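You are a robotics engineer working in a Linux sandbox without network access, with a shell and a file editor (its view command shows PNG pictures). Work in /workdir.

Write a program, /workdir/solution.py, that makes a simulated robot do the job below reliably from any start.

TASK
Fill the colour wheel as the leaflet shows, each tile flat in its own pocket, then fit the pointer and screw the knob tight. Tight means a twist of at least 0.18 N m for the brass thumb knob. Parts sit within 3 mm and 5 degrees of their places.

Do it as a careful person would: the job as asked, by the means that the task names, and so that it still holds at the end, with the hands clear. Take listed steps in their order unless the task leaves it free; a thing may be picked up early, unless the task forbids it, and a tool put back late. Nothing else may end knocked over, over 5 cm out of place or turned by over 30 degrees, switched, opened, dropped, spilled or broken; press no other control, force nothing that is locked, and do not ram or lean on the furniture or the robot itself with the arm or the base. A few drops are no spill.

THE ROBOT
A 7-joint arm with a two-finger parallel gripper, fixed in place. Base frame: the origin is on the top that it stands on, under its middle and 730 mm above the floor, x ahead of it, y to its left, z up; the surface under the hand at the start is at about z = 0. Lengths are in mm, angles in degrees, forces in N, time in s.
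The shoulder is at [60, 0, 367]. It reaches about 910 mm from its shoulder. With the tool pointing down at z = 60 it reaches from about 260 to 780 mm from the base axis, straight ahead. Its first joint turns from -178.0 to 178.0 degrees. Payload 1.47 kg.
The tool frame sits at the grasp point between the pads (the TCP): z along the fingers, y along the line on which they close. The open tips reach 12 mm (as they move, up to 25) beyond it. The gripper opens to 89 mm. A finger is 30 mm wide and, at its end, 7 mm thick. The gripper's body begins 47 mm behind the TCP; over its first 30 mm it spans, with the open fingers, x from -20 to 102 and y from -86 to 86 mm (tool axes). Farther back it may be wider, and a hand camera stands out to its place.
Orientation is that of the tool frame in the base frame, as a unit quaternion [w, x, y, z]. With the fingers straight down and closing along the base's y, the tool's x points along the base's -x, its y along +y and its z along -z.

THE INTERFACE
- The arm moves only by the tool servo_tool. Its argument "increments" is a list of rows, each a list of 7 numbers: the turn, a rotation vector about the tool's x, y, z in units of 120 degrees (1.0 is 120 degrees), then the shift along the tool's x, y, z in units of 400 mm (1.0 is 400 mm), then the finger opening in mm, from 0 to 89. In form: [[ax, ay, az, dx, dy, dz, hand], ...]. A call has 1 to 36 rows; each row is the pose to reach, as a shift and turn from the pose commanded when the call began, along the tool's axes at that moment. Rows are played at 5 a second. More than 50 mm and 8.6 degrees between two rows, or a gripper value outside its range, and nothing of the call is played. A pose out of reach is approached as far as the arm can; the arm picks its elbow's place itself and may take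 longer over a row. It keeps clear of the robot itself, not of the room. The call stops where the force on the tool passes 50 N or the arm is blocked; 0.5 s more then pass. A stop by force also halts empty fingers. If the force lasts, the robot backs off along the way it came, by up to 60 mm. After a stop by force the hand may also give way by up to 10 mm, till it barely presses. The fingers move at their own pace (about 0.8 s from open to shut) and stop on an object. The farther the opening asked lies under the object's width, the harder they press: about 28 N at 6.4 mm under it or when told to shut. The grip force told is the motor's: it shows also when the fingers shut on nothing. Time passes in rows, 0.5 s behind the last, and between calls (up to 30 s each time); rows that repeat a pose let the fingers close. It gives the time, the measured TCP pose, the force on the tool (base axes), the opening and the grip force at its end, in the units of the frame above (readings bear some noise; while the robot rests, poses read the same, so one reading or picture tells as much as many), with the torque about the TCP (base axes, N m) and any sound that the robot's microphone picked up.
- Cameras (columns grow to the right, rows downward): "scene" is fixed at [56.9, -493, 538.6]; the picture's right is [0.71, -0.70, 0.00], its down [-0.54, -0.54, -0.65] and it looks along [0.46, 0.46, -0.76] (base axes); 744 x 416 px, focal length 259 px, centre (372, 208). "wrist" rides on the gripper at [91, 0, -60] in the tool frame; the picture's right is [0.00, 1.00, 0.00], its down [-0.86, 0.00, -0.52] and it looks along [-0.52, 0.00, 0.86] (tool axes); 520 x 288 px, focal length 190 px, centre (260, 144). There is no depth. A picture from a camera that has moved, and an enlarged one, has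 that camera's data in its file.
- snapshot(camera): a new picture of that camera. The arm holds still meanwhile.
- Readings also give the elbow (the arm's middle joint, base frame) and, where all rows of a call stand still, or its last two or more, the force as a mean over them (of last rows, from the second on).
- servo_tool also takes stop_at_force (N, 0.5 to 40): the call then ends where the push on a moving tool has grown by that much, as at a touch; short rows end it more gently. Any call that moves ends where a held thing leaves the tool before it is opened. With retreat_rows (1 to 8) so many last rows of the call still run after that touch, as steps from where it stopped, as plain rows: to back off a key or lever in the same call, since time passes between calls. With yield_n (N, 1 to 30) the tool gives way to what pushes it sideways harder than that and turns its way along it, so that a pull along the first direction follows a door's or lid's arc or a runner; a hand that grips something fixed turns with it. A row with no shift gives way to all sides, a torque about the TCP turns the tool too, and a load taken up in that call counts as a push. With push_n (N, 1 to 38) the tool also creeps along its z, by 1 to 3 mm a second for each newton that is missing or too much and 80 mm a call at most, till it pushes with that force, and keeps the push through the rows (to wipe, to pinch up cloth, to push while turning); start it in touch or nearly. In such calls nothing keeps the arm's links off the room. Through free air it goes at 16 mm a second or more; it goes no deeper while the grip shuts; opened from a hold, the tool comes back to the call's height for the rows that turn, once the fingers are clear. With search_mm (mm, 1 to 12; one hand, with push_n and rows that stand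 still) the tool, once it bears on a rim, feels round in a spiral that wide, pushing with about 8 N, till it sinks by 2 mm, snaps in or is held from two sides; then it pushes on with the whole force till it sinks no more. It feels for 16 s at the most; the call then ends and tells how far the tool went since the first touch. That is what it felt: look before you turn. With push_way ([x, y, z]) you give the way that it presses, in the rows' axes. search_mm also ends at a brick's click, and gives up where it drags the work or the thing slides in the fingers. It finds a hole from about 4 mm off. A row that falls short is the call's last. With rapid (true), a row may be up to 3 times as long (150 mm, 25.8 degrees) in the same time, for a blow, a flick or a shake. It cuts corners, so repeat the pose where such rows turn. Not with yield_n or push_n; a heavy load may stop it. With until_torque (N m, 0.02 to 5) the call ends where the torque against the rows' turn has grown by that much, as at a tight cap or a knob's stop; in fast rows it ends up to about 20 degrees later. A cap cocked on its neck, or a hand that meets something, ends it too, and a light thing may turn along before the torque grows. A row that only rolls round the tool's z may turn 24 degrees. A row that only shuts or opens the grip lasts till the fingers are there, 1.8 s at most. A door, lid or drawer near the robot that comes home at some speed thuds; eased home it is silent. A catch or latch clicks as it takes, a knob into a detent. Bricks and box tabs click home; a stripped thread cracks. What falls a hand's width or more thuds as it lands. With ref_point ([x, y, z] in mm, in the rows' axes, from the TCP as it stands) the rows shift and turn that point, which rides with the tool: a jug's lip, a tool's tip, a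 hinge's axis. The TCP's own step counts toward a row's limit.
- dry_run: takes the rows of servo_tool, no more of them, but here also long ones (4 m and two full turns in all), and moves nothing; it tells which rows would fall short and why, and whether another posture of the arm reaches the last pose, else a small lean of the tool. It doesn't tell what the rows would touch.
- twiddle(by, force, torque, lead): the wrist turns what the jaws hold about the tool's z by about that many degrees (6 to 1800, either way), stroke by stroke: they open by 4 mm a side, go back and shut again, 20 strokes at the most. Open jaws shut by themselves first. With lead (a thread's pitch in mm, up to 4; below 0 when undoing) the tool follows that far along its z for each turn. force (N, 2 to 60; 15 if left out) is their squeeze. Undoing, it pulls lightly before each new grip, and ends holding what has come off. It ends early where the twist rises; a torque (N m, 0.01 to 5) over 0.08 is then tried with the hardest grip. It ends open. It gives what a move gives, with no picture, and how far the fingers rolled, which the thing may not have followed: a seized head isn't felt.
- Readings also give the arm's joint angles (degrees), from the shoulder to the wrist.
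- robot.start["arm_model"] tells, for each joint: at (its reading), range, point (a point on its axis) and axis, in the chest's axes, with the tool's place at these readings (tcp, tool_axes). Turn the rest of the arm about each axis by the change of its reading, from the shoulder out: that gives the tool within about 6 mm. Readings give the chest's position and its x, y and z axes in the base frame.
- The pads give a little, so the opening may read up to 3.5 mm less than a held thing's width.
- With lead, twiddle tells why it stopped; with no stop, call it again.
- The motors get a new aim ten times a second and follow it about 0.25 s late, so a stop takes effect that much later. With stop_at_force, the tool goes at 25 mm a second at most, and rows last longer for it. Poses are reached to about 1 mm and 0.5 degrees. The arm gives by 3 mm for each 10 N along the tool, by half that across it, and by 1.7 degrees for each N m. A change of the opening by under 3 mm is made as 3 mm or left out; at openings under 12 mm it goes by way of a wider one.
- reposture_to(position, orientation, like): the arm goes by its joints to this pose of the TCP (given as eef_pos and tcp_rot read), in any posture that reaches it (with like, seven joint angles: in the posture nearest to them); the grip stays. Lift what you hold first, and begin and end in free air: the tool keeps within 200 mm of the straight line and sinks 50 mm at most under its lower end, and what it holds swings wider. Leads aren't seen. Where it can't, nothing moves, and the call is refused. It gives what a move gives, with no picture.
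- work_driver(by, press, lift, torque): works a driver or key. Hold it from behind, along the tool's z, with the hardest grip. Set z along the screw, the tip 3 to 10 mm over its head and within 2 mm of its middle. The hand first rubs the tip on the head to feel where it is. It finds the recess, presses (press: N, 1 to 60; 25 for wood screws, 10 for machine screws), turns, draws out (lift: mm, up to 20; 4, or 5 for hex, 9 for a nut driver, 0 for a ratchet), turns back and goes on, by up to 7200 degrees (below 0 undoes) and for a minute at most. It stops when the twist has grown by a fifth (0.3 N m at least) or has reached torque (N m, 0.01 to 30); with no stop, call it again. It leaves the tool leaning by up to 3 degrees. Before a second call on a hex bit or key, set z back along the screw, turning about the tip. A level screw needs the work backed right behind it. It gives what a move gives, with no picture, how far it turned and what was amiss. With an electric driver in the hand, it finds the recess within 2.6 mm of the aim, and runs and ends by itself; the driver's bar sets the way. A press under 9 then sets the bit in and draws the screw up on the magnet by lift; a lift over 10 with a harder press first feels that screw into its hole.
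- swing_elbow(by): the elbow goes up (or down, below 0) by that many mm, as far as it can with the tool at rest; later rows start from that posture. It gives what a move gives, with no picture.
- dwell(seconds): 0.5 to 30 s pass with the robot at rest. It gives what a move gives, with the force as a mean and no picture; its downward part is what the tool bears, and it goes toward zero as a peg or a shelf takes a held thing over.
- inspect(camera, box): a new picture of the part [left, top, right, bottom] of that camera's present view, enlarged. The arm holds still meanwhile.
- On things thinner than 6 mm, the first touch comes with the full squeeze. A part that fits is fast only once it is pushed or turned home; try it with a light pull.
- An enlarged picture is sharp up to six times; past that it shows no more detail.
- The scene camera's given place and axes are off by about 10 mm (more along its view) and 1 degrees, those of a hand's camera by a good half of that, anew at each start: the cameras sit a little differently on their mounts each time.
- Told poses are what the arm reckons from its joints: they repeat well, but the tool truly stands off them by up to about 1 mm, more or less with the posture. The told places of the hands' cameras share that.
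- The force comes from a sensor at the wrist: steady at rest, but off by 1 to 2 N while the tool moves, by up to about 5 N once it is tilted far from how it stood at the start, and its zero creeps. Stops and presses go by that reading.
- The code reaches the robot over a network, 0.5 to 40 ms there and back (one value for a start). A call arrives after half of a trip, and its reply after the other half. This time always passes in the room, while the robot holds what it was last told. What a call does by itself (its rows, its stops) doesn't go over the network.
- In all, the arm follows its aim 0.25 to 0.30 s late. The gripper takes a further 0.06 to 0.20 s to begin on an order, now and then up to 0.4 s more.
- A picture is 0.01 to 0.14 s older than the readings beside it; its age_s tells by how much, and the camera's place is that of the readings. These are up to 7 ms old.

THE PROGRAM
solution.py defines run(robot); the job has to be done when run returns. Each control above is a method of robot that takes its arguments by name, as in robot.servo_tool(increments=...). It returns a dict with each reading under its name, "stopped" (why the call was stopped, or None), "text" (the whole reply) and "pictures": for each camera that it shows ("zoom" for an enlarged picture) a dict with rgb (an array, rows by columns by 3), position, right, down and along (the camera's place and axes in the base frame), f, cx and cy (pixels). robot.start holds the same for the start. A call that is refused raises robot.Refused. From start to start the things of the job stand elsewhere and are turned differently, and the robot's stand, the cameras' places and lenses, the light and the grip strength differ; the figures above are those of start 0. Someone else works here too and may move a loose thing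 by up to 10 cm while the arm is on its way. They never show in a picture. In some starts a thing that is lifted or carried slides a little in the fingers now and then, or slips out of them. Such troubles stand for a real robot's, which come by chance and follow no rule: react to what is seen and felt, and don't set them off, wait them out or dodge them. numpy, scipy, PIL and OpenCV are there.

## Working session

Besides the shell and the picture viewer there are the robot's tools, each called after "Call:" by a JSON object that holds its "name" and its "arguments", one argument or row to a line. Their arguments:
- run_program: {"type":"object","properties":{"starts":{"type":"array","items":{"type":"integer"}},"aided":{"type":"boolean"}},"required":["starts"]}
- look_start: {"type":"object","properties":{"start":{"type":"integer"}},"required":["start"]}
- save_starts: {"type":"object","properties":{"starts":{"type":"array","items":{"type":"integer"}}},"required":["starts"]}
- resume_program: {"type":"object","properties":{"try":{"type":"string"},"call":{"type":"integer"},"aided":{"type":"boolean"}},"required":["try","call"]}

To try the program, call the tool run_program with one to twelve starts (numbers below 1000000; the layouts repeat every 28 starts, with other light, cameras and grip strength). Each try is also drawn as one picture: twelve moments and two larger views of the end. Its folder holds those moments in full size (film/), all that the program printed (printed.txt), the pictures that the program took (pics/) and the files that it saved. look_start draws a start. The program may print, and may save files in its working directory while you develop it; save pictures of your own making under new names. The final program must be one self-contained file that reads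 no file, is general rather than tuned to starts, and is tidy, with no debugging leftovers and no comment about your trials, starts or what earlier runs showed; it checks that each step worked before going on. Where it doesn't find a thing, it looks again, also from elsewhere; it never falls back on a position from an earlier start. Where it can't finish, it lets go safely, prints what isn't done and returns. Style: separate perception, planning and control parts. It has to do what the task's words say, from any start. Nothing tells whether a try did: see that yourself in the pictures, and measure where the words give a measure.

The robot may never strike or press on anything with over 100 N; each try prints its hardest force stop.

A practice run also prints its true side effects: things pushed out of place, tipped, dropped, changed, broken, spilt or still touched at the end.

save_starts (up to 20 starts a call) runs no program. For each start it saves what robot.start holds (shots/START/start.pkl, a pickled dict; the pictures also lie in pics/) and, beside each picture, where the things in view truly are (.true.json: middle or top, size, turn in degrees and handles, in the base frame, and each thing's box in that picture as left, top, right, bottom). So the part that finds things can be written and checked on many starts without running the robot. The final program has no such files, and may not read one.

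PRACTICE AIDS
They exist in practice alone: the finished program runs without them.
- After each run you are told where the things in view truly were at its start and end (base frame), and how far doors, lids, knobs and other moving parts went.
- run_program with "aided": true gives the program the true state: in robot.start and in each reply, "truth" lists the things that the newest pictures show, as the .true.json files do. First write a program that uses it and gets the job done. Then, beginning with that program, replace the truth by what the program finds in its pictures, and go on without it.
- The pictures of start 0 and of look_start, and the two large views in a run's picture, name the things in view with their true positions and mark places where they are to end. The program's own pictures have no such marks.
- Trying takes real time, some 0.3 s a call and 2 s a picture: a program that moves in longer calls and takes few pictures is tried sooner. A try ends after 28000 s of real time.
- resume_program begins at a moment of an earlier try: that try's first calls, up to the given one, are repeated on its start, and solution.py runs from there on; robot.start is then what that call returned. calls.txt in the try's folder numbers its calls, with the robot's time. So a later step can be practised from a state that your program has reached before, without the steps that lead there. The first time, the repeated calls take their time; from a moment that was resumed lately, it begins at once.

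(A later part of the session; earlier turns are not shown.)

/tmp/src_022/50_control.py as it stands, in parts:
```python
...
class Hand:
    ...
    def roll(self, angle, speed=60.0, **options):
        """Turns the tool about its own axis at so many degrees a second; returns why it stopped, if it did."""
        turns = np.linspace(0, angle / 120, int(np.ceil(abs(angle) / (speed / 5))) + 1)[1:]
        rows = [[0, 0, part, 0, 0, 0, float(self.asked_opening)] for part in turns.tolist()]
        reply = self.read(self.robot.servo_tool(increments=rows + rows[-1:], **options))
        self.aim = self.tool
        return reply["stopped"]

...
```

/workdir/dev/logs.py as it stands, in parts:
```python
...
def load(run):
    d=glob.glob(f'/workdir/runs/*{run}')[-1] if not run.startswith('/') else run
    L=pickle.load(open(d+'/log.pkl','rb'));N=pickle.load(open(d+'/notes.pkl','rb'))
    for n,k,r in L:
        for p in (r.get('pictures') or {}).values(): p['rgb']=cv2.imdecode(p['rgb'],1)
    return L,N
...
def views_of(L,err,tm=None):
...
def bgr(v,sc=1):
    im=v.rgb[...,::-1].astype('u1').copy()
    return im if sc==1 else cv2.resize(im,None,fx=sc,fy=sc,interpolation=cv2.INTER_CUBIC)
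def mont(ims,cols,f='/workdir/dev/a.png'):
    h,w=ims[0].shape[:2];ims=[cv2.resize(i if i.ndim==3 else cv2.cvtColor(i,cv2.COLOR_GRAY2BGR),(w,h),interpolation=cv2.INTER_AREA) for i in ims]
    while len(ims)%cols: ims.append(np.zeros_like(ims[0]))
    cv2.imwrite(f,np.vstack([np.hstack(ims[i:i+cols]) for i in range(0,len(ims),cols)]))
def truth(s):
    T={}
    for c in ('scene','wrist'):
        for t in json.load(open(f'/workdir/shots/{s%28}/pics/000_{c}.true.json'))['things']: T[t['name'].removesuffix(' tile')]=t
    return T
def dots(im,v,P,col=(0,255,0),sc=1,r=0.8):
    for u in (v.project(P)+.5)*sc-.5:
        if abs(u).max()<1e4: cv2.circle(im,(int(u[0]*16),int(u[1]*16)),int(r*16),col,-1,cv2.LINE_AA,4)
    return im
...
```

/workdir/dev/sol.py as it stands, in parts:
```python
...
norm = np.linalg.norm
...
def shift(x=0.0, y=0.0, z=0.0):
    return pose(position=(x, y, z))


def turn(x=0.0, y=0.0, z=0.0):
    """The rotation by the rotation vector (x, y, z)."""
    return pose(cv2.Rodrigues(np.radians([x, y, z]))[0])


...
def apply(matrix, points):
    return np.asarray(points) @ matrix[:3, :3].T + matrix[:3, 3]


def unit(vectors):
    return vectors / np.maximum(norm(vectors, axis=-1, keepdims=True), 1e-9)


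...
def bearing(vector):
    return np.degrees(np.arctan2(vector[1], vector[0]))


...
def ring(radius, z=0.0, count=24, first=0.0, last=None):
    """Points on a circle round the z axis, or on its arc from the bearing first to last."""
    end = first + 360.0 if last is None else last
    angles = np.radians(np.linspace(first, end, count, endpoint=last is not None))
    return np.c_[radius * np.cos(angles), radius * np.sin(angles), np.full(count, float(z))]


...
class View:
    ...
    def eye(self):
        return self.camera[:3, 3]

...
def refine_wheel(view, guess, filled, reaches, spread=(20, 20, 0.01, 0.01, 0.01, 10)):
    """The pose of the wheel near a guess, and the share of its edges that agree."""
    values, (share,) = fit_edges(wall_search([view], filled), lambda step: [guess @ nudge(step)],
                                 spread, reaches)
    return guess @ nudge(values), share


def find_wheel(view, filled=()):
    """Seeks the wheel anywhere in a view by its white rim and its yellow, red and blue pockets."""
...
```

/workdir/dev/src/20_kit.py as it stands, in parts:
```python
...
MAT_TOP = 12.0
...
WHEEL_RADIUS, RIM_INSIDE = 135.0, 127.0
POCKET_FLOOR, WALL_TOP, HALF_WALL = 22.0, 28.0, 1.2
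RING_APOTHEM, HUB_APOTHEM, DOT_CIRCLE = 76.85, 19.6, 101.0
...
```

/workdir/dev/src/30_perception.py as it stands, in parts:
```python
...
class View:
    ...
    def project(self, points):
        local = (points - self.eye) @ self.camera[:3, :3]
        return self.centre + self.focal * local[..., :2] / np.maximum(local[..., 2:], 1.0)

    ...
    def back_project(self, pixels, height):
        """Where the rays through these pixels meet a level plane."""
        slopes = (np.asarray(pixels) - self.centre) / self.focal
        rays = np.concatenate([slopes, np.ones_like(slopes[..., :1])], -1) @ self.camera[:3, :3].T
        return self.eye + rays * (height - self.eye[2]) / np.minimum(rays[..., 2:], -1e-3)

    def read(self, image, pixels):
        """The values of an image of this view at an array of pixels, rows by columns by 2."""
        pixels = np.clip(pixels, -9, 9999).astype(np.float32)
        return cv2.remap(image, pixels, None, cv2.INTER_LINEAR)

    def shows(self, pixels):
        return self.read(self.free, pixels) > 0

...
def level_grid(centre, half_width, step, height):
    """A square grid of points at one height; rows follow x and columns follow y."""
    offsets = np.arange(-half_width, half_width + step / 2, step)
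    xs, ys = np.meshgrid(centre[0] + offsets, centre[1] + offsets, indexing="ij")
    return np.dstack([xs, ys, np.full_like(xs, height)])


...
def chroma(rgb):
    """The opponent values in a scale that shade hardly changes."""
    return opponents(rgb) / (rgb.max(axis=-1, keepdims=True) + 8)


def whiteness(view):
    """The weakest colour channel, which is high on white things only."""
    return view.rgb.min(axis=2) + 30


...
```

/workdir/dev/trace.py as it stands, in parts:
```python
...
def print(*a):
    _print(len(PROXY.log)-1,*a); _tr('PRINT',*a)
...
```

```bash
cd /workdir/dev; sed -n 1,260p src/60_job.py
```

```text
# ======================================================================================
# The job
# ======================================================================================

ATTEMPTS = 12
# Places to look at, in the mat's frame: along its middle, along its near side, and beyond.
SURVEY = [(-420, 0), (-140, 0), (140, 0), (420, 0)]
WIDER_SURVEY = [(250, -200), (0, -190), (-250, -200), (-500, -150), (-380, 170), (380, 170), (500, -150)]
WIND_UP = 80.0             # how far the wrist is turned back before it screws the knob down
TIGHT = 0.2                # the twist, in N m, that the knob has to stand
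NIPPED_UP = 0.28           # the twist that it is given if the pads hold


def close_view(name):
    """From how far a part is viewed closely, and how many mm the picture's height spans."""
    return (260.0, 270.0) if name == "pointer" else (180.0, 140.0)


class Job:
    def __init__(self, robot):
        self.arm = Arm(robot.start)
        self.hand, self.planner = Hand(robot, self.arm), Planner(self.arm)
        self.site = self.load = self.left_at = None
        self.tried_grips, self.tried_sights = [], []
        self.tight = False

    # ---- Getting about and looking

    def spheres(self, opening=None):
        spheres = hand_spheres(opening or max(self.hand.opening, 14.0))
        if self.load is None:
            return spheres
        corners = apply(self.load.held, np.vstack(convex_pieces(self.load.name)))
        return np.vstack([spheres, np.c_[corners, np.ones(len(corners))]])

    def untwist(self):
        """Takes the tool, unturned, to the open space above the table, and there the arm into its plain posture."""
        hand = self.hand
        polar = self.arm.to_polar(hand.aim[None])
        polar[0] = np.clip(polar[0, 0], -80, 70), 390, 300, np.clip(-hand.joints[6], -90, 90), 0, 0
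        goal = self.arm.from_polar(polar)[0]
        hand.play(steps_between(hand.aim, shift(z=max(CRUISE_HEIGHT + 70 - hand.aim[2, 3], 0)) @ hand.aim))
        hand.play(steps_between(hand.aim, pose(hand.aim[:3, :3], goal[:3, 3])))
        if hand.tool[2, 3] > CRUISE_HEIGHT + 40:
            hand.straighten(goal)

    def travel(self, goal, opening=None, without=None):
        """Follows a clear route, and undoes any twist that the arm takes on where there is room for that."""
        hand, spheres = self.hand, self.spheres(opening)
        solids = self.site.solids(without or (self.load and self.load.name))
        if hand.stalled or hand.twist > 45 or abs(hand.joints[6]) > 165:
            self.untwist()
        hand.follow(self.planner.route(hand.aim, goal, spheres, solids), opening)
        if 25 < hand.twist < 60 and (apply(goal, spheres[:, :3])[:, 2] - spheres[:, 3]).min() > 75:
            hand.straighten(goal)

    def look_at(self, target, distance, height=None, slant=0.0, others=(), twist=None):
        """Takes the hand camera to where it shows the target, and a picture this many mm high."""
        opening = None if self.load else (WIDEST_OPENING if height is None else 60.0)
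        twist = self.arm.to_polar(self.hand.aim[None])[0, 3] if twist is None else twist
        goal = self.planner.viewpoint(self.hand.mount, target, distance, slant, others, twist,
                                      self.spheres(opening), self.site.solids())
        self.travel(goal, opening)
        return self.hand.look(None if height is None else target, height)

    def on_mat(self, x, y):
        return apply(self.site.mat, (x, y, 0))

    # ---- The survey

    def take_bearings(self):
        """Finds the wheel and the mat from afar, and raises the arm into its working posture."""
        scene = self.hand.look_from_scene()
        polar = self.arm.to_polar(self.hand.tool[None])
        polar[0, 1:3] = 360, 340
        self.hand.move(pose(self.hand.tool[:3, :3], self.arm.from_polar(polar)[0, :3, 3]), WIDEST_OPENING)
        polar[0, 3] = np.copysign(90, polar[0, 3])
        self.hand.straighten(self.arm.from_polar(polar)[0])
        for look in (lambda: scene, self.hand.look_from_scene, self.hand.look):
            view = look()
            wheel = find_wheel(view)
            if wheel is not None:
                self.site = Site(laid_flat(wheel, MAT_TOP), find_mat([view], wheel))
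                return
        raise Setback("the wheel is not in sight")

    def calibrate(self):
        """Views the wheel from several poses to learn how the hand camera sits; returns the views."""
        site, views, guesses = self.site, [], []
        self.hand.mount_error = np.eye(4)
        side = np.copysign(1, self.arm.to_polar(self.hand.aim[None])[0, 3])
        for offset, distance, twist in ((0, 300, 90), (50, 200, 45), (0, 260, 0), (-50, 200, -45), (0, 300, -90)):
            target = apply(site.wheel, (0, 0, WALL_TOP)) + offset * site.mat[:3, 0]
            view = self.look_at(target, distance, twist=side * twist)
            wheel = find_wheel(view)
            if wheel is not None:
                views, guesses, site.wheel = views + [view], guesses + [wheel], laid_flat(wheel, MAT_TOP)
        if len(views) < 4:
            raise Setback("the wheel showed in too few views")
        mount_error, wheel, shares = calibrate_mount(views, guesses)
        if min(shares) < 0.7:
            raise Setback("the views of the wheel disagree")
        self.hand.mount_error, site.wheel = mount_error, wheel
        for view in views:
            view.camera = view.camera @ mount_error
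        return views

    def survey(self):
        if self.site is None:
            self.take_bearings()
        site, views = self.site, self.calibrate()
        site.mat = find_mat(views, site.wheel)
        site.leaflet, site.palette = find_leaflet(views, site.mat), Palette(views, site.mat)
        for view in views[::2]:
            site.note(view)
        for x, y in SURVEY:
            site.note(self.look_at(self.on_mat(x, y), 380))
        for x, y in WIDER_SURVEY:
            loose = site.loose()
            if len(loose) == len(PARTS) and max(sighting.doubt for sighting in loose.values()) < 3.5:
                break
            self.glance(self.on_mat(x, y))

    def glance(self, target, slant=0.0):
        """Notes what lies round the target, if the camera can be brought there."""
        try:
            self.site.note(self.look_at(target, 300, slant=slant))
        except Setback as setback:
            print(f"could not look round: {setback}")

    # ---- Finding things again

    def relocate_wheel(self):
        site = self.site
        last = apply(site.wheel, (0, 0, WALL_TOP))
        for target, slant in ((last, 0), (last, 25), (self.on_mat(-120, 0), 0), (self.on_mat(120, 0), 0)):
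            view = self.clear_of_parts(self.look_at(target, 330, slant=slant))
            wheel = find_wheel(view, site.fitted)
            if wheel is not None:
                site.wheel, _ = refine_wheel(view, laid_flat(wheel, MAT_TOP), site.fitted, (6, 4, 2))
                return
        raise Setback("the wheel is not in sight")

    def clear_of_parts(self, view):
        """The view without the held part and what stands up from the wheel, which hide its walls."""
        if self.load:
            view = view.without(convex_pieces(self.load.name), view.tool @ self.load.held)
        upright = [prism(ring(PILLAR_RADIUS), WALL_TOP, PILLAR_TOP), prism(ring(STUD_RADIUS), PILLAR_TOP, STUD_TOP)]
        for name in self.site.fitted:
            upright += [apply(seat_of(name), piece) for piece in convex_pieces(name)[name in TILE_COLOURS:]]
        return view.without(upright, self.site.wheel)

    def track_wheel(self, view, reaches):
        """The wheel's pose as this close view has it, or None if it is not where it was."""
        wheel, share = refine_wheel(self.clear_of_parts(view), self.site.wheel, self.site.fitted,
                                    reaches, (5, 5, 0.5, 0.2, 0.2, 3))
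        if share < 0.5:
            return None
        self.site.wheel = laid_flat(wheel, MAT_TOP)
        return wheel

    def find(self, name):
        """A close sighting of a loose part: where it was last seen or let go, near there, or anywhere."""
        site, known = self.site, self.site.loose().get(name)
        places = [self.left_at] + ([known.blob.place] if known else [])
        for place in places + [self.on_mat(*spot) for spot in SURVEY + WIDER_SURVEY]:
            if place is not None:
                self.glance(place)
            known = site.loose().get(name)
            if known is not None:
                view = self.look_at(known.blob.place, *close_view(name))
                site.forget(known.blob.place)
                site.note(view)
                seen = site.loose().get(name)
                if seen is not None and seen.blob.view is view:
                    self.left_at = None
                    return seen
        raise Setback(f"the {name} is not in sight")

    def pointer_on_stud(self):
        """The pose of the pointer if it was let go on the stud and is there, however turned; else None."""
        if self.left_at is None or norm(self.left_at[:2] - self.site.wheel[:2, 3]) > 30:
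            return None
        self.relocate_wheel()
        seat = self.site.wheel @ seat_of("pointer")
        view = self.look_at(seat[:3, 3], *close_view("pointer"))
        guess = max((seat @ turn(z=spin) for spin in range(0, 180, 3)), key=lambda at: blade_contrast(view, at))
        part, share = refine_seated("pointer", view, self.site.palette, guess)
        return laid_flat(part, seat[2, 3]) if share > least_agreement("pointer") else None

    def measure(self, name):
        """The pose of a loose part, from views on as many sides as it takes to be sure of it."""
        if name == "pointer" and (part := self.pointer_on_stud()) is not None:
            return part
        blobs = [self.find(name).blob]
        place, part, share = blobs[0].place, None, 0.0
        above = blobs[0].view.eye - place
        for sides, slant in enumerate((45, 45, 45) if name == "knob" else (35, 35, 25), 1):
            view = self.look_at(place, *close_view(name), slant, [above] + self.tried_sights[-3:])
            self.tried_sights.append(view.eye - place)
            blob = best_blob_near(name, view, self.site.palette, self.site.wheel, place, name in self.site.dropped)
            blobs += [blob] if blob else []
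            if len(blobs) > 1 and (sides == 3 or (blob and name != "knob")):
                part, share = measure_part(name, blobs, self.site.palette)
                if share > 0.85:
                    break
        if share < least_agreement(name):
            raise Setback(f"the outline of the {name} is unclear")
        return settled(name, part)

    # ---- Picking up and setting down

    def pick(self, name):
        site, hand, handle = self.site, self.hand, handle_of(name)
        part = self.measure(name)
        spins = {"pointer": (0, 180), "knob": range(0, 360, 45) if tilt_of(part) < 1 else ()}.get(name, (0,))
        seats = [site.wheel @ seat_of(name) @ turn(z=spin) for spin in spins]
        grip, seat = self.planner.choose_grip(name, part, seats, site.solids(name), self.tried_grips)
        self.tried_grips.append(part @ grip.pose)
        self.travel(part @ grip.pose @ shift(z=-BACK_OFF), grip.opening, without=name)
        view = hand.look(apply(part, (0, 0, handle.height / 2)), 160 if name == "pointer" else 110)
        edge_on = is_toppled(name, part)
        spread = (0.1, 0.1, 1, 0.1, 0.1, 0.1) if edge_on else (3, 3, 0.2, 0.3, 0.3, 4)
        part, share = refine_lying(name, [view], site.palette, part, spread)
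        if share < least_agreement(name) / (2 if edge_on else 1):
            raise Setback(f"the {name} is no longer where it was")
        if hand.feel(part @ grip.pose) and apart(hand.tool, part @ grip.pose)[0] > 2.5:
            raise Setback(f"the fingers met something on their way to the {name}")
        hand.set_opening(0.0)
        tips = shift(z=finger_tip(grip.width))
        missed_by = apply(inv(hand.tool) @ part @ grip.pose, tips[:3, 3]) - tips[:3, 3]
        held = shift(*missed_by * (1, 0, 1)) @ tips @ turn(*grip.swing) @ inv(grip.pose @ tips)
        self.load = Load(name, grip, held, None if seat is None else inv(site.wheel) @ seat)
        if not self.still_holds():
            raise Setback(f"the fingers shut to {hand.opening} mm on the {name}")
        site.forget(apply(part, (0, 0, handle.height / 2)))
        if name == "pointer" and not site.pointer_rests:
            site.pointer_rests = [block(laid_flat(part, MAT_TOP), (-70, 70), (-15, 15), (0, 8))]

    def still_holds(self):
        width = self.load.grip.width
        return 0.9 * width - 3 < self.hand.opening < width + 4.5

    def check_load(self, view):
        """Measures how the load sits in the fingers, which may have changed on the way.

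        The knob mirrors the fingers, so its outline cannot follow a large slide; then it is taken anew.
        """
        load, palette = self.load, self.site.palette
        held, share = refine_held(load.name, view, palette, load.held)
        if share < 0.8 and load.name != "knob":
            slid, slid_share = refine_held(load.name, view, palette, load.held, looseness=4)
            if slid_share > share + 0.05:
                held, share = slid, slid_share
        if share > 0.5:
            load.held = held
        elif load.name != "knob" or (share < 0.25 and len(self.tried_grips) < 4):
            load.seat = None
            raise Setback(f"it is unclear how the {load.name} sits in the fingers")
```

```bash
cd /workdir/dev; cat > t78.py <<'E'
from logs import *
L,N=load('031_start101');V=views_of(L,np.eye(4))
for i in list(range(0,16)): print(i,L[i][0],{k:(v if k!='increments' else len(v)) for k,v in L[i][1].items()},L[i][2].get('eef_pos'))
st=L[0][2]
ims=[st['pictures']['scene']['rgb'][...,::-1].copy()]+[bgr(V[i]) for i in sorted(V)[:7]]
mont([cv2.resize(i,(600,335)) for i in ims],2)
for i in sorted(V)[:7]:
    w=find_wheel(V[i]);print(i,None if w is None else (w[:3,3],np.degrees(np.arctan2(w[1,0],w[0,0]))))
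print(truth(101).keys())
for k,t in truth(101).items():
    if 'wheel' in k or 'tray' in k: print(k,t)
E
python t78.py
```

```text
0 start {} [462.7, 11.1, 294.9]
1 snapshot {'camera': 'scene'} None
2 servo_tool {'increments': 3} [419.4, 10.3, 339.6]
3 reposture_to {'position': [419.66068688722396, 9.902291440505223, 340.0], 'like': [1.600256848983382, -21.714049247346896, 0.0007758723490165915, 136.2914312364798, -0.006544188728956849, 65.4300453310335, -90.0123903264491], 'orientation': [4.269133768351772e-17, 0.6972024540176169, 0.7168742833383082, 4.389588982406559e-17]} [419.6, 10.3, 339.8]
4 servo_tool {'increments': 7} [371.5, -107.8, 258.0]
5 snapshot {'camera': 'wrist'} None
6 servo_tool {'increments': 12} [301.9, -128.4, 158.7]
7 snapshot {'camera': 'wrist'} None
8 servo_tool {'increments': 9} [365.7, -79.4, 222.5]
9 snapshot {'camera': 'wrist'} None
10 servo_tool {'increments': 9} [374.2, -8.3, 158.6]
11 reposture_to {'position': [374.1976607495536, -8.196137083061828, 159.02042845724125], 'like': [-1.448764160532328, -12.74120408422362, 2.06446260636187, 165.22107418976205, -24.87987838058081, 22.13812530639254, 75.80112633769812], 'orientation': [0.046287611117852324, 0.8916973168816075, -0.4403972018905717, 0.09372116457929691]} [374.3, -8.3, 159.0]
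12 snapshot {'camera': 'wrist'} None
13 servo_tool {'increments': 12} [377.0, -51.5, 258.3]
14 snapshot {'camera': 'wrist'} None
15 servo_tool {'increments': 4} [375.5, -54.7, 258.3]
1 (array([380.13, -74.72,  20.25]), np.float64(-44.84194610884588))
5 None
7 (array([366.28, -80.95,  18.88]), np.float64(-45.34623095975469))
9 None
12 (array([367.09, -83.91,  18.58]), np.float64(-45.3456165032575))
14 (array([365.63, -86.88,  18.52]), np.float64(-45.21333089830451))
16 None
dict_keys(['colour wheel base', 'yellow', 'yellow orange', 'orange', 'red orange', 'red', 'red violet', 'violet', 'blue violet', 'blue', 'blue green', 'green', 'yellow green', 'yellow tint', 'orange tint', 'red tint'])
colour wheel base {'name': 'colour wheel base', 'centre': [364.0, -83.0, 51.0], 'size': [270.0, 270.0, 77.0], 'yaw': -135.0, 'tilt': 0, 'foot_top_z': [12.0, 89.0], 'box': [0, 0, 123, 108]}
```

View /workdir/dev/a.png

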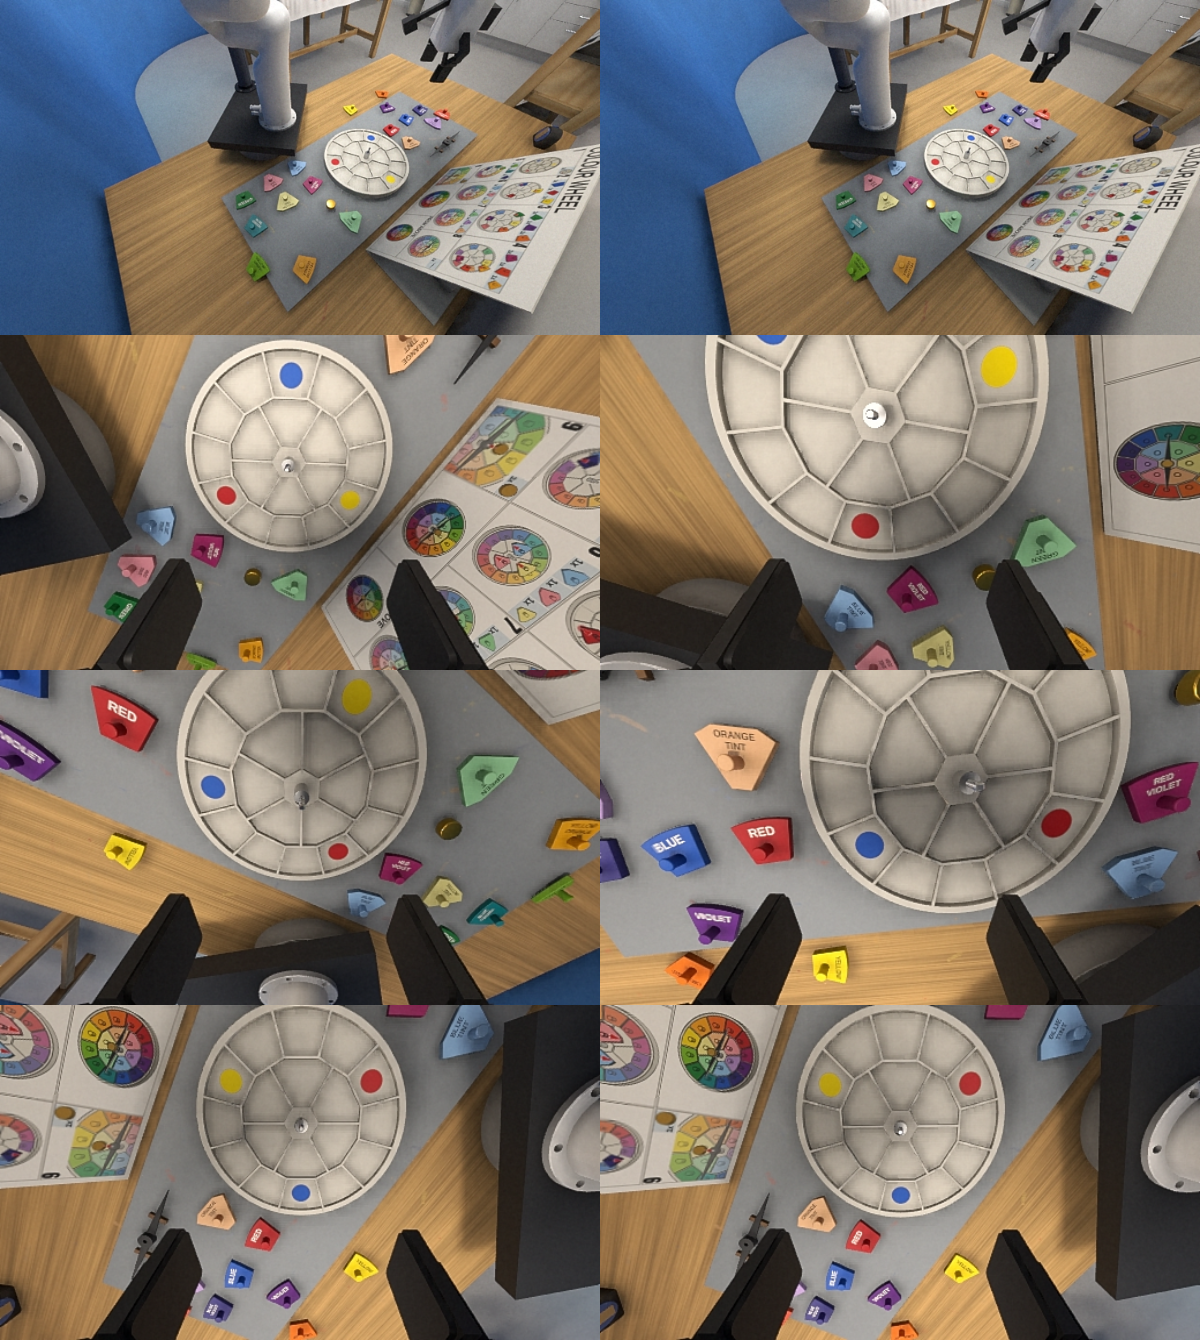

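```bash
cd /workdir/dev; cat src/30_perception.py; cat > t79.py <<'E'
from logs import *
import sys
def dbg(view,filled=()):
    step = 3.0
    grid = level_grid(view.back_project(view.centre, MAT_TOP), 750, step, MAT_TOP + WALL_TOP)
    pixels = view.project(grid)
    shown = cv2.erode(view.shows(pixels).astype(np.uint8), np.ones((5, 5)))
    level = cv2.GaussianBlur(view.read(np.log(whiteness(view)), pixels), (0, 0), 1.0)
    offsets = level_grid((0, 0), 150, step, 0)[..., :2]
    rim = np.exp(-((norm(offsets, axis=2) - WHEEL_RADIUS) / 6) ** 2)[..., None] * -unit(offsets)
    votes = sum(cv2.filter2D(np.tanh(slope / 0.03) * shown, -1, rim[..., axis])
                for axis, slope in enumerate(np.gradient(level)))
    peaks = np.flatnonzero(votes == cv2.dilate(votes, np.ones((15, 15))))
    spins = np.arange(0, 360, 2)
    wanted = unit(chroma(np.array([[230, 200, 40], [200, 45, 45], [40, 100, 210]], np.float32)))
    for peak in peaks[np.argsort(-votes.flat[peaks])[:4]]:
        x, y, _ = grid.reshape(-1, 3)[peak]
        circles = [ring(DOT_CIRCLE + offset, MAT_TOP + WALL_TOP - 3, len(spins)) + (x, y, 0)
                   for offset in (-8, 0, 8)]
        colours = chroma(view.read(view.rgb, view.project(np.array(circles)))).mean(axis=0)
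        likeness = np.clip(3 * colours @ wanted.T - 2 * norm(colours, axis=1)[:, None], 0, 0.4)
        score = sum(np.roll(likeness[:, dot], dot * len(spins) // 3) for dot in range(3))
        score = sum(np.roll(score, offset) * (5 - abs(offset)) for offset in range(-4, 5)) / 25
        share=None
        if score.max() > 0.2:
            guess = shift(x, y, MAT_TOP) @ turn(z=spins[score.argmax()])
            wheel, share = refine_wheel(view, guess, filled, (14, 10, 7, 5, 3), (20, 20, 8, 1, 1, 10))
        print('   ',round(x),round(y),round(votes.flat[peak]),round(score.max(),2),spins[score.argmax()],share)
L,N=load('031_start101');V=views_of(L,np.eye(4))
for i in sorted(V)[:9]:
    print(i);dbg(V[i])
E
python t79.py
```

```text
# ======================================================================================
# Perception: pictures and edges
# ======================================================================================

def camera_pose(picture):
    axes = np.array([picture["right"], picture["down"], picture["along"]], float).T
    return pose(Rotation.from_matrix(axes).as_matrix(), picture["position"])


def fill_hull(mask, pixels, value):
    corners = np.round(np.clip(pixels, -4000, 4000) * 16).astype(np.int32)
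    cv2.fillConvexPoly(mask, cv2.convexHull(corners), value, shift=4)


class View:
    """A picture, the pose of its camera and the mask of what the fingers leave free."""

    def __init__(self, picture, camera, tool=None, opening=None):
        self.rgb = picture["rgb"].astype(np.float32)
        self.camera, self.tool = camera, tool
        self.focal = picture["f"]
        self.centre = np.array([picture["cx"], picture["cy"]]) - 0.5
        self.free = np.zeros(self.rgb.shape[:2], np.uint8)
        self.free[2:-2, 2:-2] = 1
        if tool is not None:
            for corners in finger_boxes(opening):
                fill_hull(self.free, self.project(apply(tool, corners)), 0)

    @property
    def eye(self):
        return self.camera[:3, 3]

    def project(self, points):
        local = (points - self.eye) @ self.camera[:3, :3]
        return self.centre + self.focal * local[..., :2] / np.maximum(local[..., 2:], 1.0)

    def pixel_size(self, points):
        """The width of a pixel in mm at the distance of each point."""
        return np.maximum((points - self.eye) @ self.camera[:3, 2], 1.0) / self.focal

    def disc(self, diameter, least=3):
        """A round kernel about this many mm wide on the table in the middle of the picture."""
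        middle = self.back_project(np.array(self.free.shape[::-1]) / 2, MAT_TOP)
        size = int(np.clip(diameter / self.pixel_size(middle), least, 61)) | 1
        return cv2.getStructuringElement(cv2.MORPH_ELLIPSE, (size, size))

    def back_project(self, pixels, height):
        """Where the rays through these pixels meet a level plane."""
        slopes = (np.asarray(pixels) - self.centre) / self.focal
        rays = np.concatenate([slopes, np.ones_like(slopes[..., :1])], -1) @ self.camera[:3, :3].T
        return self.eye + rays * (height - self.eye[2]) / np.minimum(rays[..., 2:], -1e-3)

    def read(self, image, pixels):
        """The values of an image of this view at an array of pixels, rows by columns by 2."""
        pixels = np.clip(pixels, -9, 9999).astype(np.float32)
        return cv2.remap(image, pixels, None, cv2.INTER_LINEAR)

    def shows(self, pixels):
        return self.read(self.free, pixels) > 0

    def cover(self, pieces, placed):
        """The mask of the pixels that convex pieces cover at this pose."""
        mask = np.zeros_like(self.free)
        for corners in pieces:
            fill_hull(mask, self.project(apply(placed, corners)), 1)
        return mask

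    def without(self, pieces, placed):
        """This view with whatever lies behind the pieces left out."""
        rest = copy.copy(self)
        rest.free = self.free & ~cv2.dilate(self.cover(pieces, placed), self.disc(4))
        return rest


def level_grid(centre, half_width, step, height):
    """A square grid of points at one height; rows follow x and columns follow y."""
    offsets = np.arange(-half_width, half_width + step / 2, step)
    xs, ys = np.meshgrid(centre[0] + offsets, centre[1] + offsets, indexing="ij")
    return np.dstack([xs, ys, np.full_like(xs, height)])


def opponents(rgb):
    """Two colour values, red-green and yellow-blue, that are zero on all greys."""
    return rgb @ np.array([[0.707, -0.707, 0.0], [0.408, 0.408, -0.816]], np.float32).T


def chroma(rgb):
    """The opponent values in a scale that shade hardly changes."""
    return opponents(rgb) / (rgb.max(axis=-1, keepdims=True) + 8)


def whiteness(view):
    """The weakest colour channel, which is high on white things only."""
    return view.rgb.min(axis=2) + 30


@dataclass
class Edges:
    """Model points, each with the place in a view where its edge was seen."""
    view: View
    points: np.ndarray
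    pixels: np.ndarray
    normals: np.ndarray
    sought: int

    def errors(self, placed):
        """By how many mm the model, placed at this pose, misses the edges."""
        points = apply(placed, self.points)
        misses = np.sum((self.view.project(points) - self.pixels) * self.normals, axis=1)
        return misses * self.view.pixel_size(points)

    def centred(self, image):
        """These edges, each moved to the middle of its step in an image that blurs evenly."""
        if not len(self.pixels):
            return self
        offsets = np.arange(-3.0, 3.1, 0.5)
        lines = self.pixels[:, None] + self.normals[:, None] * offsets[:, None]
        profiles = self.view.read(cv2.GaussianBlur(image, (0, 0), 0.5), lines)
        profiles -= profiles[:, :1]
        step = profiles[:, -1:]
        inside = np.sum(profiles * step, axis=2) / (np.sum(step ** 2, axis=2) + 1e-3)
        moves = offsets[-1] + 0.25 - 0.5 * np.clip(inside, 0, 1).sum(axis=1)
        return replace(self, pixels=self.pixels + self.normals * np.clip(moves, -2, 2)[:, None])

    def agreement(self, placed, tolerance):
        """The share of the edges sought that lie where the model has them."""
        limits = np.maximum(tolerance, 0.9 * self.view.pixel_size(apply(placed, self.points)))
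        return np.sum(np.abs(self.errors(placed)) < limits) / max(self.sought, 20)


def find_edges(view, image, samples, placed, reach, least_step):
    """Looks within reach across each model edge for a step up of the image towards its left."""
    points, directions = samples
    world = apply(placed, points)
    pixels = view.project(world)
    along = unit(view.project(apply(placed, points + 0.1 * directions)) - pixels)
    normals = np.c_[along[:, 1], -along[:, 0]]
    reaches = np.clip(reach / view.pixel_size(world), 1.5, 40)
    offsets = np.arange(-np.ceil(reaches.max()) - 1.5, np.ceil(reaches.max()) + 1.6, 0.5)
    lines = pixels[:, None] + normals[:, None] * offsets[:, None]
    profiles = sum(view.read(image, lines + side * along[:, None]) for side in (-1.2, 0, 1.2)) / 3
    free = view.shows(lines)
    steps = np.where(free[:, 4:] & free[:, :-4], profiles[:, 4:] - profiles[:, :-4], np.inf)
    before, step, after = steps[:, :-2], steps[:, 1:-1], steps[:, 2:]
    nearness = 1 - 0.6 * (offsets[3:-3] / reaches[:, None]) ** 2
    peaks = np.isfinite(step) & (step >= before) & (step > after) & (step > least_step)
    scores = np.where(peaks & (nearness > 0.39), step, 0) * nearness
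    visible = free[:, len(offsets) // 2]
    rows = np.flatnonzero((scores.max(axis=1) > 0) & visible)
    best = rows, scores[rows].argmax(axis=1)
    fine = 0.25 * (before[best] - after[best]) / (before[best] - 2 * step[best] + after[best])
    seen = pixels[rows] + normals[rows] * (offsets[3:-3][best[1]] + fine)[:, None]
    return Edges(view, points[rows], seen, normals[rows], int(visible.sum()))


def fit_edges(search, place, spread, reaches):
    """Fits parameters so that a model meets its edges, searching ever closer round it.

    place(values) gives the model's pose for each view; search(poses, reach) gives the Edges
    of each view. Returns the values and, for each view, the share of edges that agree.
    """
    values = np.zeros(len(spread))
    for reach in reaches:
        found = search(place(values), reach)

        def residuals(trial):
            return np.concatenate([edges.errors(at) for edges, at in zip(found, place(trial))])

        values = solve(residuals, values, spread, tolerance=reach / 5)
    return values, [edges.agreement(at, reaches[-1] / 2) for edges, at in zip(found, place(values))]


def level_nudge(values):
    return shift(values[0], values[1]) @ turn(z=values[2])


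1
    385 -64 569 0.96 316 0.697029702970297
    310 -103 359 0.19 346 None
    -302 -16 339 0.33 104 0.08118811881188119
    568 161 333 0.4 340 0.17425742574257425
5
    296 -101 422 0.38 344 0.22277722277722278
    503 -374 356 0.33 276 0.26119402985074625
    299 -41 326 0.43 272 0.18459915611814345
    119 -275 316 0.42 238 0.13884007029876977
7
    388 -21 299 0.14 272 None
    376 -90 278 0.67 310 0.9959016393442623
    502 -375 262 0.31 274 0.29961089494163423
    310 -45 217 0.27 276 0.20608899297423888
9
    320 27 332 0.4 192 0.1692150866462793
    299 -96 319 0.36 352 0.22266401590457258
    464 54 288 0.38 290 0.1936416184971098
    -103 93 279 0.1 330 None
12
    360 -98 231 0.42 308 0.9850746268656716
    375 -74 206 0.49 318 0.9850746268656716
    297 -98 205 0.38 350 0.22535211267605634
    321 73 196 0.56 202 0.22606689734717417
14
    298 -110 325 0.29 342 0.20677966101694914
    538 40 288 0.49 334 0.14268292682926828
    400 40 282 0.55 142 0.17623762376237623
    370 -83 278 1.05 316 0.9765545361875637
16
    300 -110 325 0.3 342 0.2127659574468085
    537 40 289 0.51 332 0.16049382716049382
    456 55 286 0.49 286 0.15482502651113467
    282 28 275 0.47 188 0.16201716738197425
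18
    356 -79 351 0.7 314 0.9888888888888889
    422 -7 290 0.49 178 0.19607843137254902
    389 -25 261 0.49 164 0.24727668845315903
    257 -1 254 0.42 210 0.2429193899782135
20
    319 27 362 0.41 194 0.19327731092436976
    307 -27 354 0.61 266 0.19839679358717435
    298 -96 342 0.36 352 0.23214285714285715
    -101 96 311 0.1 320 None
```

```bash
cd /workdir/dev; grep -n "WHEEL_RADIUS\|DOT_CIRCLE\|WALL_TOP" src/20_kit.py; sed -n 1,60p src/20_kit.py; cat trace.py | head -80; ls -d ../runs/0{27,28,29,30,31}_* | wc -l; du -sh ../runs
```

```text
10:WHEEL_RADIUS, RIM_INSIDE = 135.0, 127.0
11:POCKET_FLOOR, WALL_TOP, HALF_WALL = 22.0, 28.0, 1.2
12:RING_APOTHEM, HUB_APOTHEM, DOT_CIRCLE = 76.85, 19.6, 101.0
108:    return Handle(21.0, 2 * PEG_RADIUS, 10.0, WALL_TOP - POCKET_FLOOR, 1.3)
# ======================================================================================
# Shapes of the kit and of the hand
# ======================================================================================

MAT_TOP = 12.0
MAT_SIZE = (880.0, 350.0)
LEAFLET_SIZE, LEAFLET_LEAN, LEAFLET_FOOT = (420.0, 297.0), 60.0, 7.0

# The wheel's frame lies under its middle, with x towards the yellow dot.
WHEEL_RADIUS, RIM_INSIDE = 135.0, 127.0
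POCKET_FLOOR, WALL_TOP, HALF_WALL = 22.0, 28.0, 1.2
RING_APOTHEM, HUB_APOTHEM, DOT_CIRCLE = 76.85, 19.6, 101.0
PILLAR_RADIUS, PILLAR_TOP, STUD_RADIUS, STUD_TOP = 8.0, 53.0, 3.0, 77.0

# A tile's frame lies under its peg, with x pointing away from the wheel's middle.
TILE_THICKNESS, PEG_RADIUS, PEG_TOP = 8.0, 7.0, 25.0
HUE_PEG_CIRCLE, TINT_PEG_CIRCLE = 95.5, 45.0
HUE_GAP, TINT_GAP = 1.0, 0.78       # between a plate and the tops of the walls round it
PLAY_MIDDLE = -0.2                  # where along x a tile has the same play both ways
PLATE_EDGES = (1.3, 8.6)            # the heights at which a plate's rounded edges show

# The frames of the pointer and the knob lie under their bores.
HUB_RADIUS, HUB_HEIGHT, BLADE_LENGTH, BLADE_THICKNESS = 12.0, 12.0, 100.0, 4.0
KNOB_RADIUS, KNOB_HEIGHT, STEM_RADIUS, STEM_HEIGHT = 13.8, 19.0, 7.6, 4.2
THREAD_PITCH = 1.1

WIDEST_OPENING = 89.0

# The hues run clockwise from the yellow dot; each tint lies inside its hue.
HUES = ("yellow", "yellow orange", "orange", "red orange", "red", "red violet",
        "violet", "blue violet", "blue", "blue green", "green", "yellow green")
# The tiles in the leaflet's order, with their colours in light that shows the mat as grey 120.
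TILE_COLOURS = {
    "blue": (66, 94, 165), "red": (161, 51, 51), "yellow": (214, 195, 42),
    "green": (45, 94, 53), "violet": (103, 52, 126), "orange": (210, 113, 49),
    "red violet": (138, 43, 89), "red orange": (182, 73, 50), "yellow orange": (172, 121, 30),
    "yellow green": (95, 127, 34), "blue green": (35, 104, 107), "blue violet": (69, 65, 110),
    "blue tint": (125, 148, 180), "red tint": (162, 109, 117), "yellow tint": (189, 176, 120),
    "green tint": (115, 158, 122), "violet tint": (152, 125, 172), "orange tint": (183, 144, 105),
}
PARTS = (*TILE_COLOURS, "pointer", "knob")


def is_tint(name):
    return name.endswith(" tint")


def pocket_turn(name):
    return turn(z=-30.0 * HUES.index(name.removesuffix(" tint")))


def pocket_outline(name, inset=0.0):
    """The corners of a pocket that lies on the wheel's x axis, anticlockwise, drawn in by inset."""
    gap = HALF_WALL + inset

    def on_wall(x, wall_bearing):
        angle = np.radians(wall_bearing)
        return x, x * np.tan(angle) - gap / np.cos(angle), 0.0

    if is_tint(name):
_T=[]
def _tr(*a):
    t=[r.get('time_s') for n,k,r in PROXY.log if 'time_s' in r][-1]
    _T.append(f'{len(PROXY.log)-1} t{t:.0f} '+' '.join(np.array2string(x,precision=2,suppress_small=True) if isinstance(x,np.ndarray) else f'{x:.2f}' if isinstance(x,float) else str(x) for x in a))
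    open('trace.txt','a').write(_T[-1]+'\n')
_print=print
def print(*a):
    _print(len(PROXY.log)-1,*a); _tr('PRINT',*a)
def _wrap(name,show,cls=None):
    f=getattr(cls,name) if cls else globals()[name]
    def g(*a,**k):
        r=f(*a,**k)
        try: show(r,*a,**k)
        except Exception as e: _tr('trace error',name,repr(e))
        return r
    if cls: setattr(cls,name,g)
    else: globals()[name]=g
def _note(kind,**k): NOTES.append(dict(kind=kind,call=len(PROXY.log)-1,**k))
_wrap('calibrate_mount',lambda r,*a:(_tr('mount',difference(np.eye(4),r[0]),np.array(r[2])),_note('mount',mount_error=r[0],wheel=r[1])))
_wrap('measure_part',lambda r,n,b,p:(_tr('measure',n,len(b),r[0][:3,3],'yaw',float(bearing(r[0][:,0])),'tilt',float(tilt_of(r[0])),float(r[1])),_note('measure',name=n,pose=r[0],share=r[1])))
_wrap('refine_lying',lambda r,n,v,p,g,*a:a and (_tr(' pre',difference(g,r[0]),float(r[1])),_note('pre',name=n,pose=r[0],guess=g,share=r[1])))
_wrap('refine_held',lambda r,n,v,p,g,looseness=1:(_tr(' held',looseness,difference(g,r[0]),float(r[1])),_note('held',name=n,pose=v.tool@r[0],held=r[0],guess=g,share=r[1])))
_wrap('refine_seated',lambda r,n,v,p,g:(_tr(' seated',n,difference(g,r[0]),float(r[1])),_note('seated',name=n,pose=r[0],guess=g,share=r[1])))
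_wrap('refine_wheel',lambda r,v,g,f,re,*a:re[0]!=14 and (_tr(' wheel',difference(g,r[0]),float(r[1])),_note('wheel',pose=r[0],guess=g,share=r[1],fitted=list(f))))
_wrap('choose_grip',lambda r,s,n,p,*a:_tr(' grip',n,'w',float(r[0].width),'swing',r[0].swing[0],'pitch',float(180-tilt_of(r[0].pose)),s.arm.to_polar((p@r[0].pose)[None])[0].round(),'STAGE' if r[1] is None else s.arm.to_polar((r[1]@r[0].pose)[None])[0].round()),Planner)
_wrap('let_go',lambda r,s:_tr(' let go'),Job)
_wrap('touch_down',lambda r,s:_tr(' touch',s.load.name,difference(r@s.load.seat,s.hand.tool@s.load.held),s.hand.opening),Job)
_wrap('survey',lambda r,s:(_tr('survey',{n:round(float(x.doubt),1) for n,x in s.site.loose().items()}),_note('site',mat=s.site.mat,leaflet=s.site.leaflet,gains=s.site.palette.gains)),Job)
def _ck(job,name):
    import pickle,io
    class P(pickle.Pickler):
        def persistent_id(s,o):
            if o is PROXY: return 'robot'
            if isinstance(o,np.ndarray) and o.ndim==3 and o.size>100000 and o.dtype==np.float32: return 'rgb'
            if isinstance(o,type) and o.__name__ in globals() and globals()[o.__name__] is o and o.__module__==Job.__module__: return 'cls '+o.__name__
        def reducer_override(s,o):
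            if not isinstance(o,type) and type(o).__module__==Job.__module__ and hasattr(o,'__dict__') and not callable(o): return (object.__new__,(type(o),),o.__dict__)
            return NotImplemented
    import gzip
    with gzip.open(f'ck_{len(PROXY.log)-1}_{name.replace(" ","_")}.pkl','wb',1) as f: P(f).dump(job)
def _unck(path,robot):
    import pickle,gzip
    class U(pickle.Unpickler):
        def persistent_load(s,p): return robot if p=='robot' else None if p=='rgb' else globals()[p[4:]]
    return U(gzip.open(path,'rb')).load()
def _pre(name,cls,label):
    f=getattr(cls,name)
    def g(s,*a,**k):
        try: _ck(s,label(s,*a))
        except Exception as e: _tr('ck error',repr(e))
        return f(s,*a,**k)
    setattr(cls,name,g)
_pre('fit',Job,lambda s,n:n)
_pre('start_thread',Job,lambda s:'thread')
_pre('tighten',Job,lambda s:'tighten')
_wrap('press',lambda r,s,*a,**k:_tr(' press',a[0],float(r)),Hand)
_wrap('twiddle',lambda r,s,*a:_tr(' twiddle',r,s.tool[:3,3],float(180-tilt_of(s.tool)),PROXY.log[-2][2]['stopped'],[l for l in PROXY.log[-2][2]['text'].split('\n') if ':' not in l or 'roll' in l or 'sound' in l]),Hand)
_wrap('untwist',lambda r,s,*a:_tr(' untwist',s.hand.joints),Job)
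_wrap('review',lambda r,s,*a:_tr('review unfitted',s.site.unfitted()),Job)
_wrap('fit',lambda r,s,n:_tr('FITTED',n),Job)
_wrap('choose_rest',lambda r,s,l,*a:_tr(' rest',r[:3,3],'tilt',float(tilt_of(r)),s.arm.to_polar((r@inv(l.held))[None])[0].round()),Planner)
_wrap('pick',lambda r,s,n:_tr(' picked',s.hand.opening,s.hand.force),Job)
34
5.5G	../runs
```

```bash
cd /workdir/dev; cat > t80.py <<'E'
from logs import *
import os
S=[]
for d in sorted(glob.glob('/workdir/runs/02[4-9]_*')+glob.glob('/workdir/runs/03*')):
    if not os.path.exists(d+'/log.pkl') or not os.path.exists(d+'/notes.pkl'): continue
    try: L,N=load(d)
    except Exception as e: print(d,e);continue
    if 'scene' not in (L[0][2].get('pictures') or {}) or L[0][2].get('time_s',1)>0: continue
    m=[n for n in N if n['kind']=='mount']
    V=views_of(L,np.eye(4))
    if m: w=m[0]['wheel'];c0=m[0]['call']
    elif 'start101' in d: w=shift(364,-83,12)@turn(z=-45.3);c0=36
    else: continue
    k=0
    for i in sorted(V):
        if i<=c0: S.append((d[-12:],i,V[i],w,[],'scene' if V[i].tool is None else 'cal'));k+=1
    if m:
        V=views_of(L,m[-1]['mount_error'])
        for n in N:
            if n['kind']=='wheel' and n['call'] in V and L[n['call']][0]=='snapshot' and n['share']>0.6 and V[n['call']].tool is not None and 300<norm(V[n['call']].eye-n['pose'][:3,3])<400:
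                S.append((d[-12:],n['call'],V[n['call']],n['pose'],n['fitted'],'rel'))
for s in S: s[2].rgb=s[2].rgb.astype('u1')
pickle.dump(S,open('wv.pkl','wb'))
from collections import Counter
print(Counter(s[-1] for s in S))
E
time python t80.py; ls -la wv.pkl
```

```text
Counter({'cal': 240, 'rel': 86, 'scene': 47})
-rw-r--r-- 1 agent agent 253693594 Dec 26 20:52 wv.pkl
real	0m40.474s
user	0m36.601s
sys	0m3.487s
```

```bash
cd /workdir/dev; cat > t81.py <<'E'
from logs import *
import time
S=pickle.load(open('wv.pkl','rb'))
def rim_votes(view,pixels,step,mode):
    shown = cv2.erode(view.shows(pixels).astype(np.uint8), np.ones((5, 5)))
    level = cv2.GaussianBlur(view.read(np.log(whiteness(view)), pixels), (0, 0), 1.0 if mode==0 else 0.7)
    offsets = level_grid((0, 0), 150, step, 0)[..., :2]
    r=norm(offsets, axis=2)
    if mode==0: prof=np.exp(-((r - WHEEL_RADIUS) / 6) ** 2)
    elif mode==1: prof=np.exp(-((r - WHEEL_RADIUS-1) / 4) ** 2)-np.exp(-((r - RIM_INSIDE+1) / 4) ** 2)
    elif mode==2: prof=np.exp(-((r - WHEEL_RADIUS-2) / 5) ** 2)-0.5*np.exp(-((r - RIM_INSIDE+2) / 5) ** 2)
    rim = prof[..., None] * -unit(offsets)
    return sum(cv2.filter2D(np.tanh(slope / 0.03) * shown, -1, rim[..., axis]) for axis, slope in enumerate(np.gradient(level)))/np.abs(prof).sum()
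def dot_votes(view,grid,step):
    pixels=view.project(grid-(0,0,3))
    wanted = unit(chroma(np.array([[230, 200, 40], [200, 45, 45], [40, 100, 210]], np.float32)))
    colours = chroma(view.read(view.rgb, pixels))
    like = np.clip(3 * colours @ wanted.T - 2 * norm(colours, axis=2)[...,None], 0, 0.4)/0.4*view.shows(pixels)[...,None]
    like=cv2.GaussianBlur(like.astype('f4'),(0,0),1.5)
    like=np.ascontiguousarray(like.transpose(2,0,1))
    steps=np.round(ring(DOT_CIRCLE/step,0,120)[:,:2]).astype(int)
    sc=np.array([sum(np.roll(like[dot],-steps[(k-40*dot)%120],(0,1)) for dot in range(3)) for k in range(120)])/3
    return sc.max(0),sc.argmax(0)*3
R=[]
for run,i,v,w,filled,kind in S:
    v.rgb=v.rgb.astype('f4');step=3.0
    grid = level_grid(v.back_project(v.centre, MAT_TOP), 750, step, MAT_TOP + WALL_TOP)
    pixels=v.project(grid);t=time.time()
    rv=[rim_votes(v,pixels,step,m) for m in range(3)];dv,sp=dot_votes(v,grid,step)
    row=[]
    for votes in (rv[0],rv[1],rv[2],dv,rv[0]+0.5*dv,rv[1]+0.5*dv,rv[2]+0.5*dv,rv[2]+dv,np.maximum(rv[2],0)*dv):
        votes=votes.astype('f4')
        peaks = np.flatnonzero((votes == cv2.dilate(votes, np.ones((15, 15))))&(votes>0));peaks=peaks[np.argsort(-votes.flat[peaks])[:60]]
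        d=norm(grid.reshape(-1,3)[peaks,:2]-w[:2,3],axis=1)
        ok=(d<(36 if kind=='scene' else 18))
        rank=int(ok.argmax()) if ok.any() else 99
        row.append((rank,votes.flat[peaks[rank]]/votes.flat[peaks[~ok]].max() if rank<99 else 0,(sp.flat[peaks[rank]]-bearing(w[:,0])+180)%360-180 if rank<99 else 0))
    R.append(row);v.rgb=None
R=np.array(R);pickle.dump(R,open('wr.pkl','wb'));K=np.array([s[-1] for s in S])
for k in ('scene','cal','rel'):
    print(k);r=R[K==k]
    print(' rank>0',(r[...,0]>0).sum(0),' rank>3',(r[...,0]>3).sum(0),'max',r[...,0].max(0));print(' ratio min',r[...,1].min(0),'p5',np.percentile(r[...,1],5,axis=0));print(' spin err max',np.abs(r[...,2]).max(0))
E
time python t81.py
```

```text
scene
 rank>0 [3 8 6 9 3 4 4 4 4]  rank>3 [1 7 4 1 1 4 4 4 3] max [37. 99. 99. 99. 99. 99. 99. 99. 99.]
 ratio min [0.3 0.  0.  0.  0.  0.  0.  0.  0. ] p5 [0.99 0.7  0.75 0.92 1.04 0.23 0.81 0.72 0.67]
 spin err max [26.62  6.19  6.19  2.73  3.34  3.34  3.34  3.34  3.34]
cal
 rank>0 [35 27 39 40  4  6  8  9 12]  rank>3 [20 17 26 12  2  1  3  4  3] max [99. 99. 99. 99. 99. 99. 99. 99. 99.]
 ratio min [0. 0. 0. 0. 0. 0. 0. 0. 0.] p5 [0.67 0.68 0.   0.87 1.13 1.16 1.08 1.02 1.04]
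 spin err max [12.3   6.    6.    3.38  3.3   3.3   3.3   3.3   3.3 ]
rel
 rank>0 [3 0 0 0 0 0 0 0 0]  rank>3 [0 0 0 0 0 0 0 0 0] max [1. 0. 0. 0. 0. 0. 0. 0. 0.]
 ratio min [0.95 4.13 2.87 1.14 1.52 2.7  2.07 1.79 4.89] p5 [1.08 4.32 3.01 1.33 1.59 2.8  2.29 1.9  5.69]
 spin err max [6.62 6.62 6.62 5.7  6.62 6.62 6.62 6.62 6.62]
real	3m50.742s
user	3m10.708s
sys	0m44.781s
```

```bash
cd /workdir/dev; cat > t82.py <<'E'
from logs import *
S=pickle.load(open('wv.pkl','rb'));R=pickle.load(open('wr.pkl','rb'))
ims=[]
for s,r in zip(S,R):
    if r[4,0]>0 or r[5,0]>0:
        print(s[0],s[1],s[-1],r[:,0],r[:,1].round(2)[[4,5]])
        v=s[2];im=bgr(v);dots(im,v,apply(s[3],ring(135,28,40)),r=1.2);ims.append(cv2.resize(im,(500,280)))
mont(ims,3)
E
python t82.py
```

```text
s/024_start3 1 scene [37. 99. 99. 99. 99. 99. 99. 99. 99.] [0. 0.]
s/024_start3 5 cal [99. 99. 99. 99. 99. 99. 99. 99. 99.] [0. 0.]
/027_start67 1 scene [ 1. 26.  7.  2.  1. 99. 19. 49.  4.] [0.92 0.  ]
/027_start67 4 scene [ 1. 27.  6.  2.  1. 99. 34. 99.  8.] [0.88 0.  ]
/030_start70 1 scene [ 0.  7.  0.  0.  0. 42.  9. 29.  3.] [1.32 0.77]
/030_start74 11 cal [99.  0.  0.  0. 99.  0.  0.  0.  0.] [0.  1.7]
/030_start78 6 cal [ 0. 59. 99.  0.  0.  1.  1.  0.  3.] [1.5  0.92]
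/030_start78 8 cal [0. 0. 0. 5. 0. 1. 1. 1. 0.] [1.33 0.97]
/030_start78 14 cal [ 0.  0. 99.  9.  0.  2.  4.  9.  3.] [1.09 0.84]
/030_start78 16 cal [99. 99. 99.  0.  0.  1.  1.  0.  1.] [1.36 0.89]
031_start101 12 cal [ 0. 99. 99.  4.  1.  0.  0.  0.  0.] [0.97 1.11]
031_start101 34 cal [0. 0. 1. 4. 2. 0. 0. 0. 0.] [0.96 1.11]
/031_start99 14 cal [ 0. 99. 99.  9.  0.  1.  4.  7.  1.] [1.24 0.95]
```

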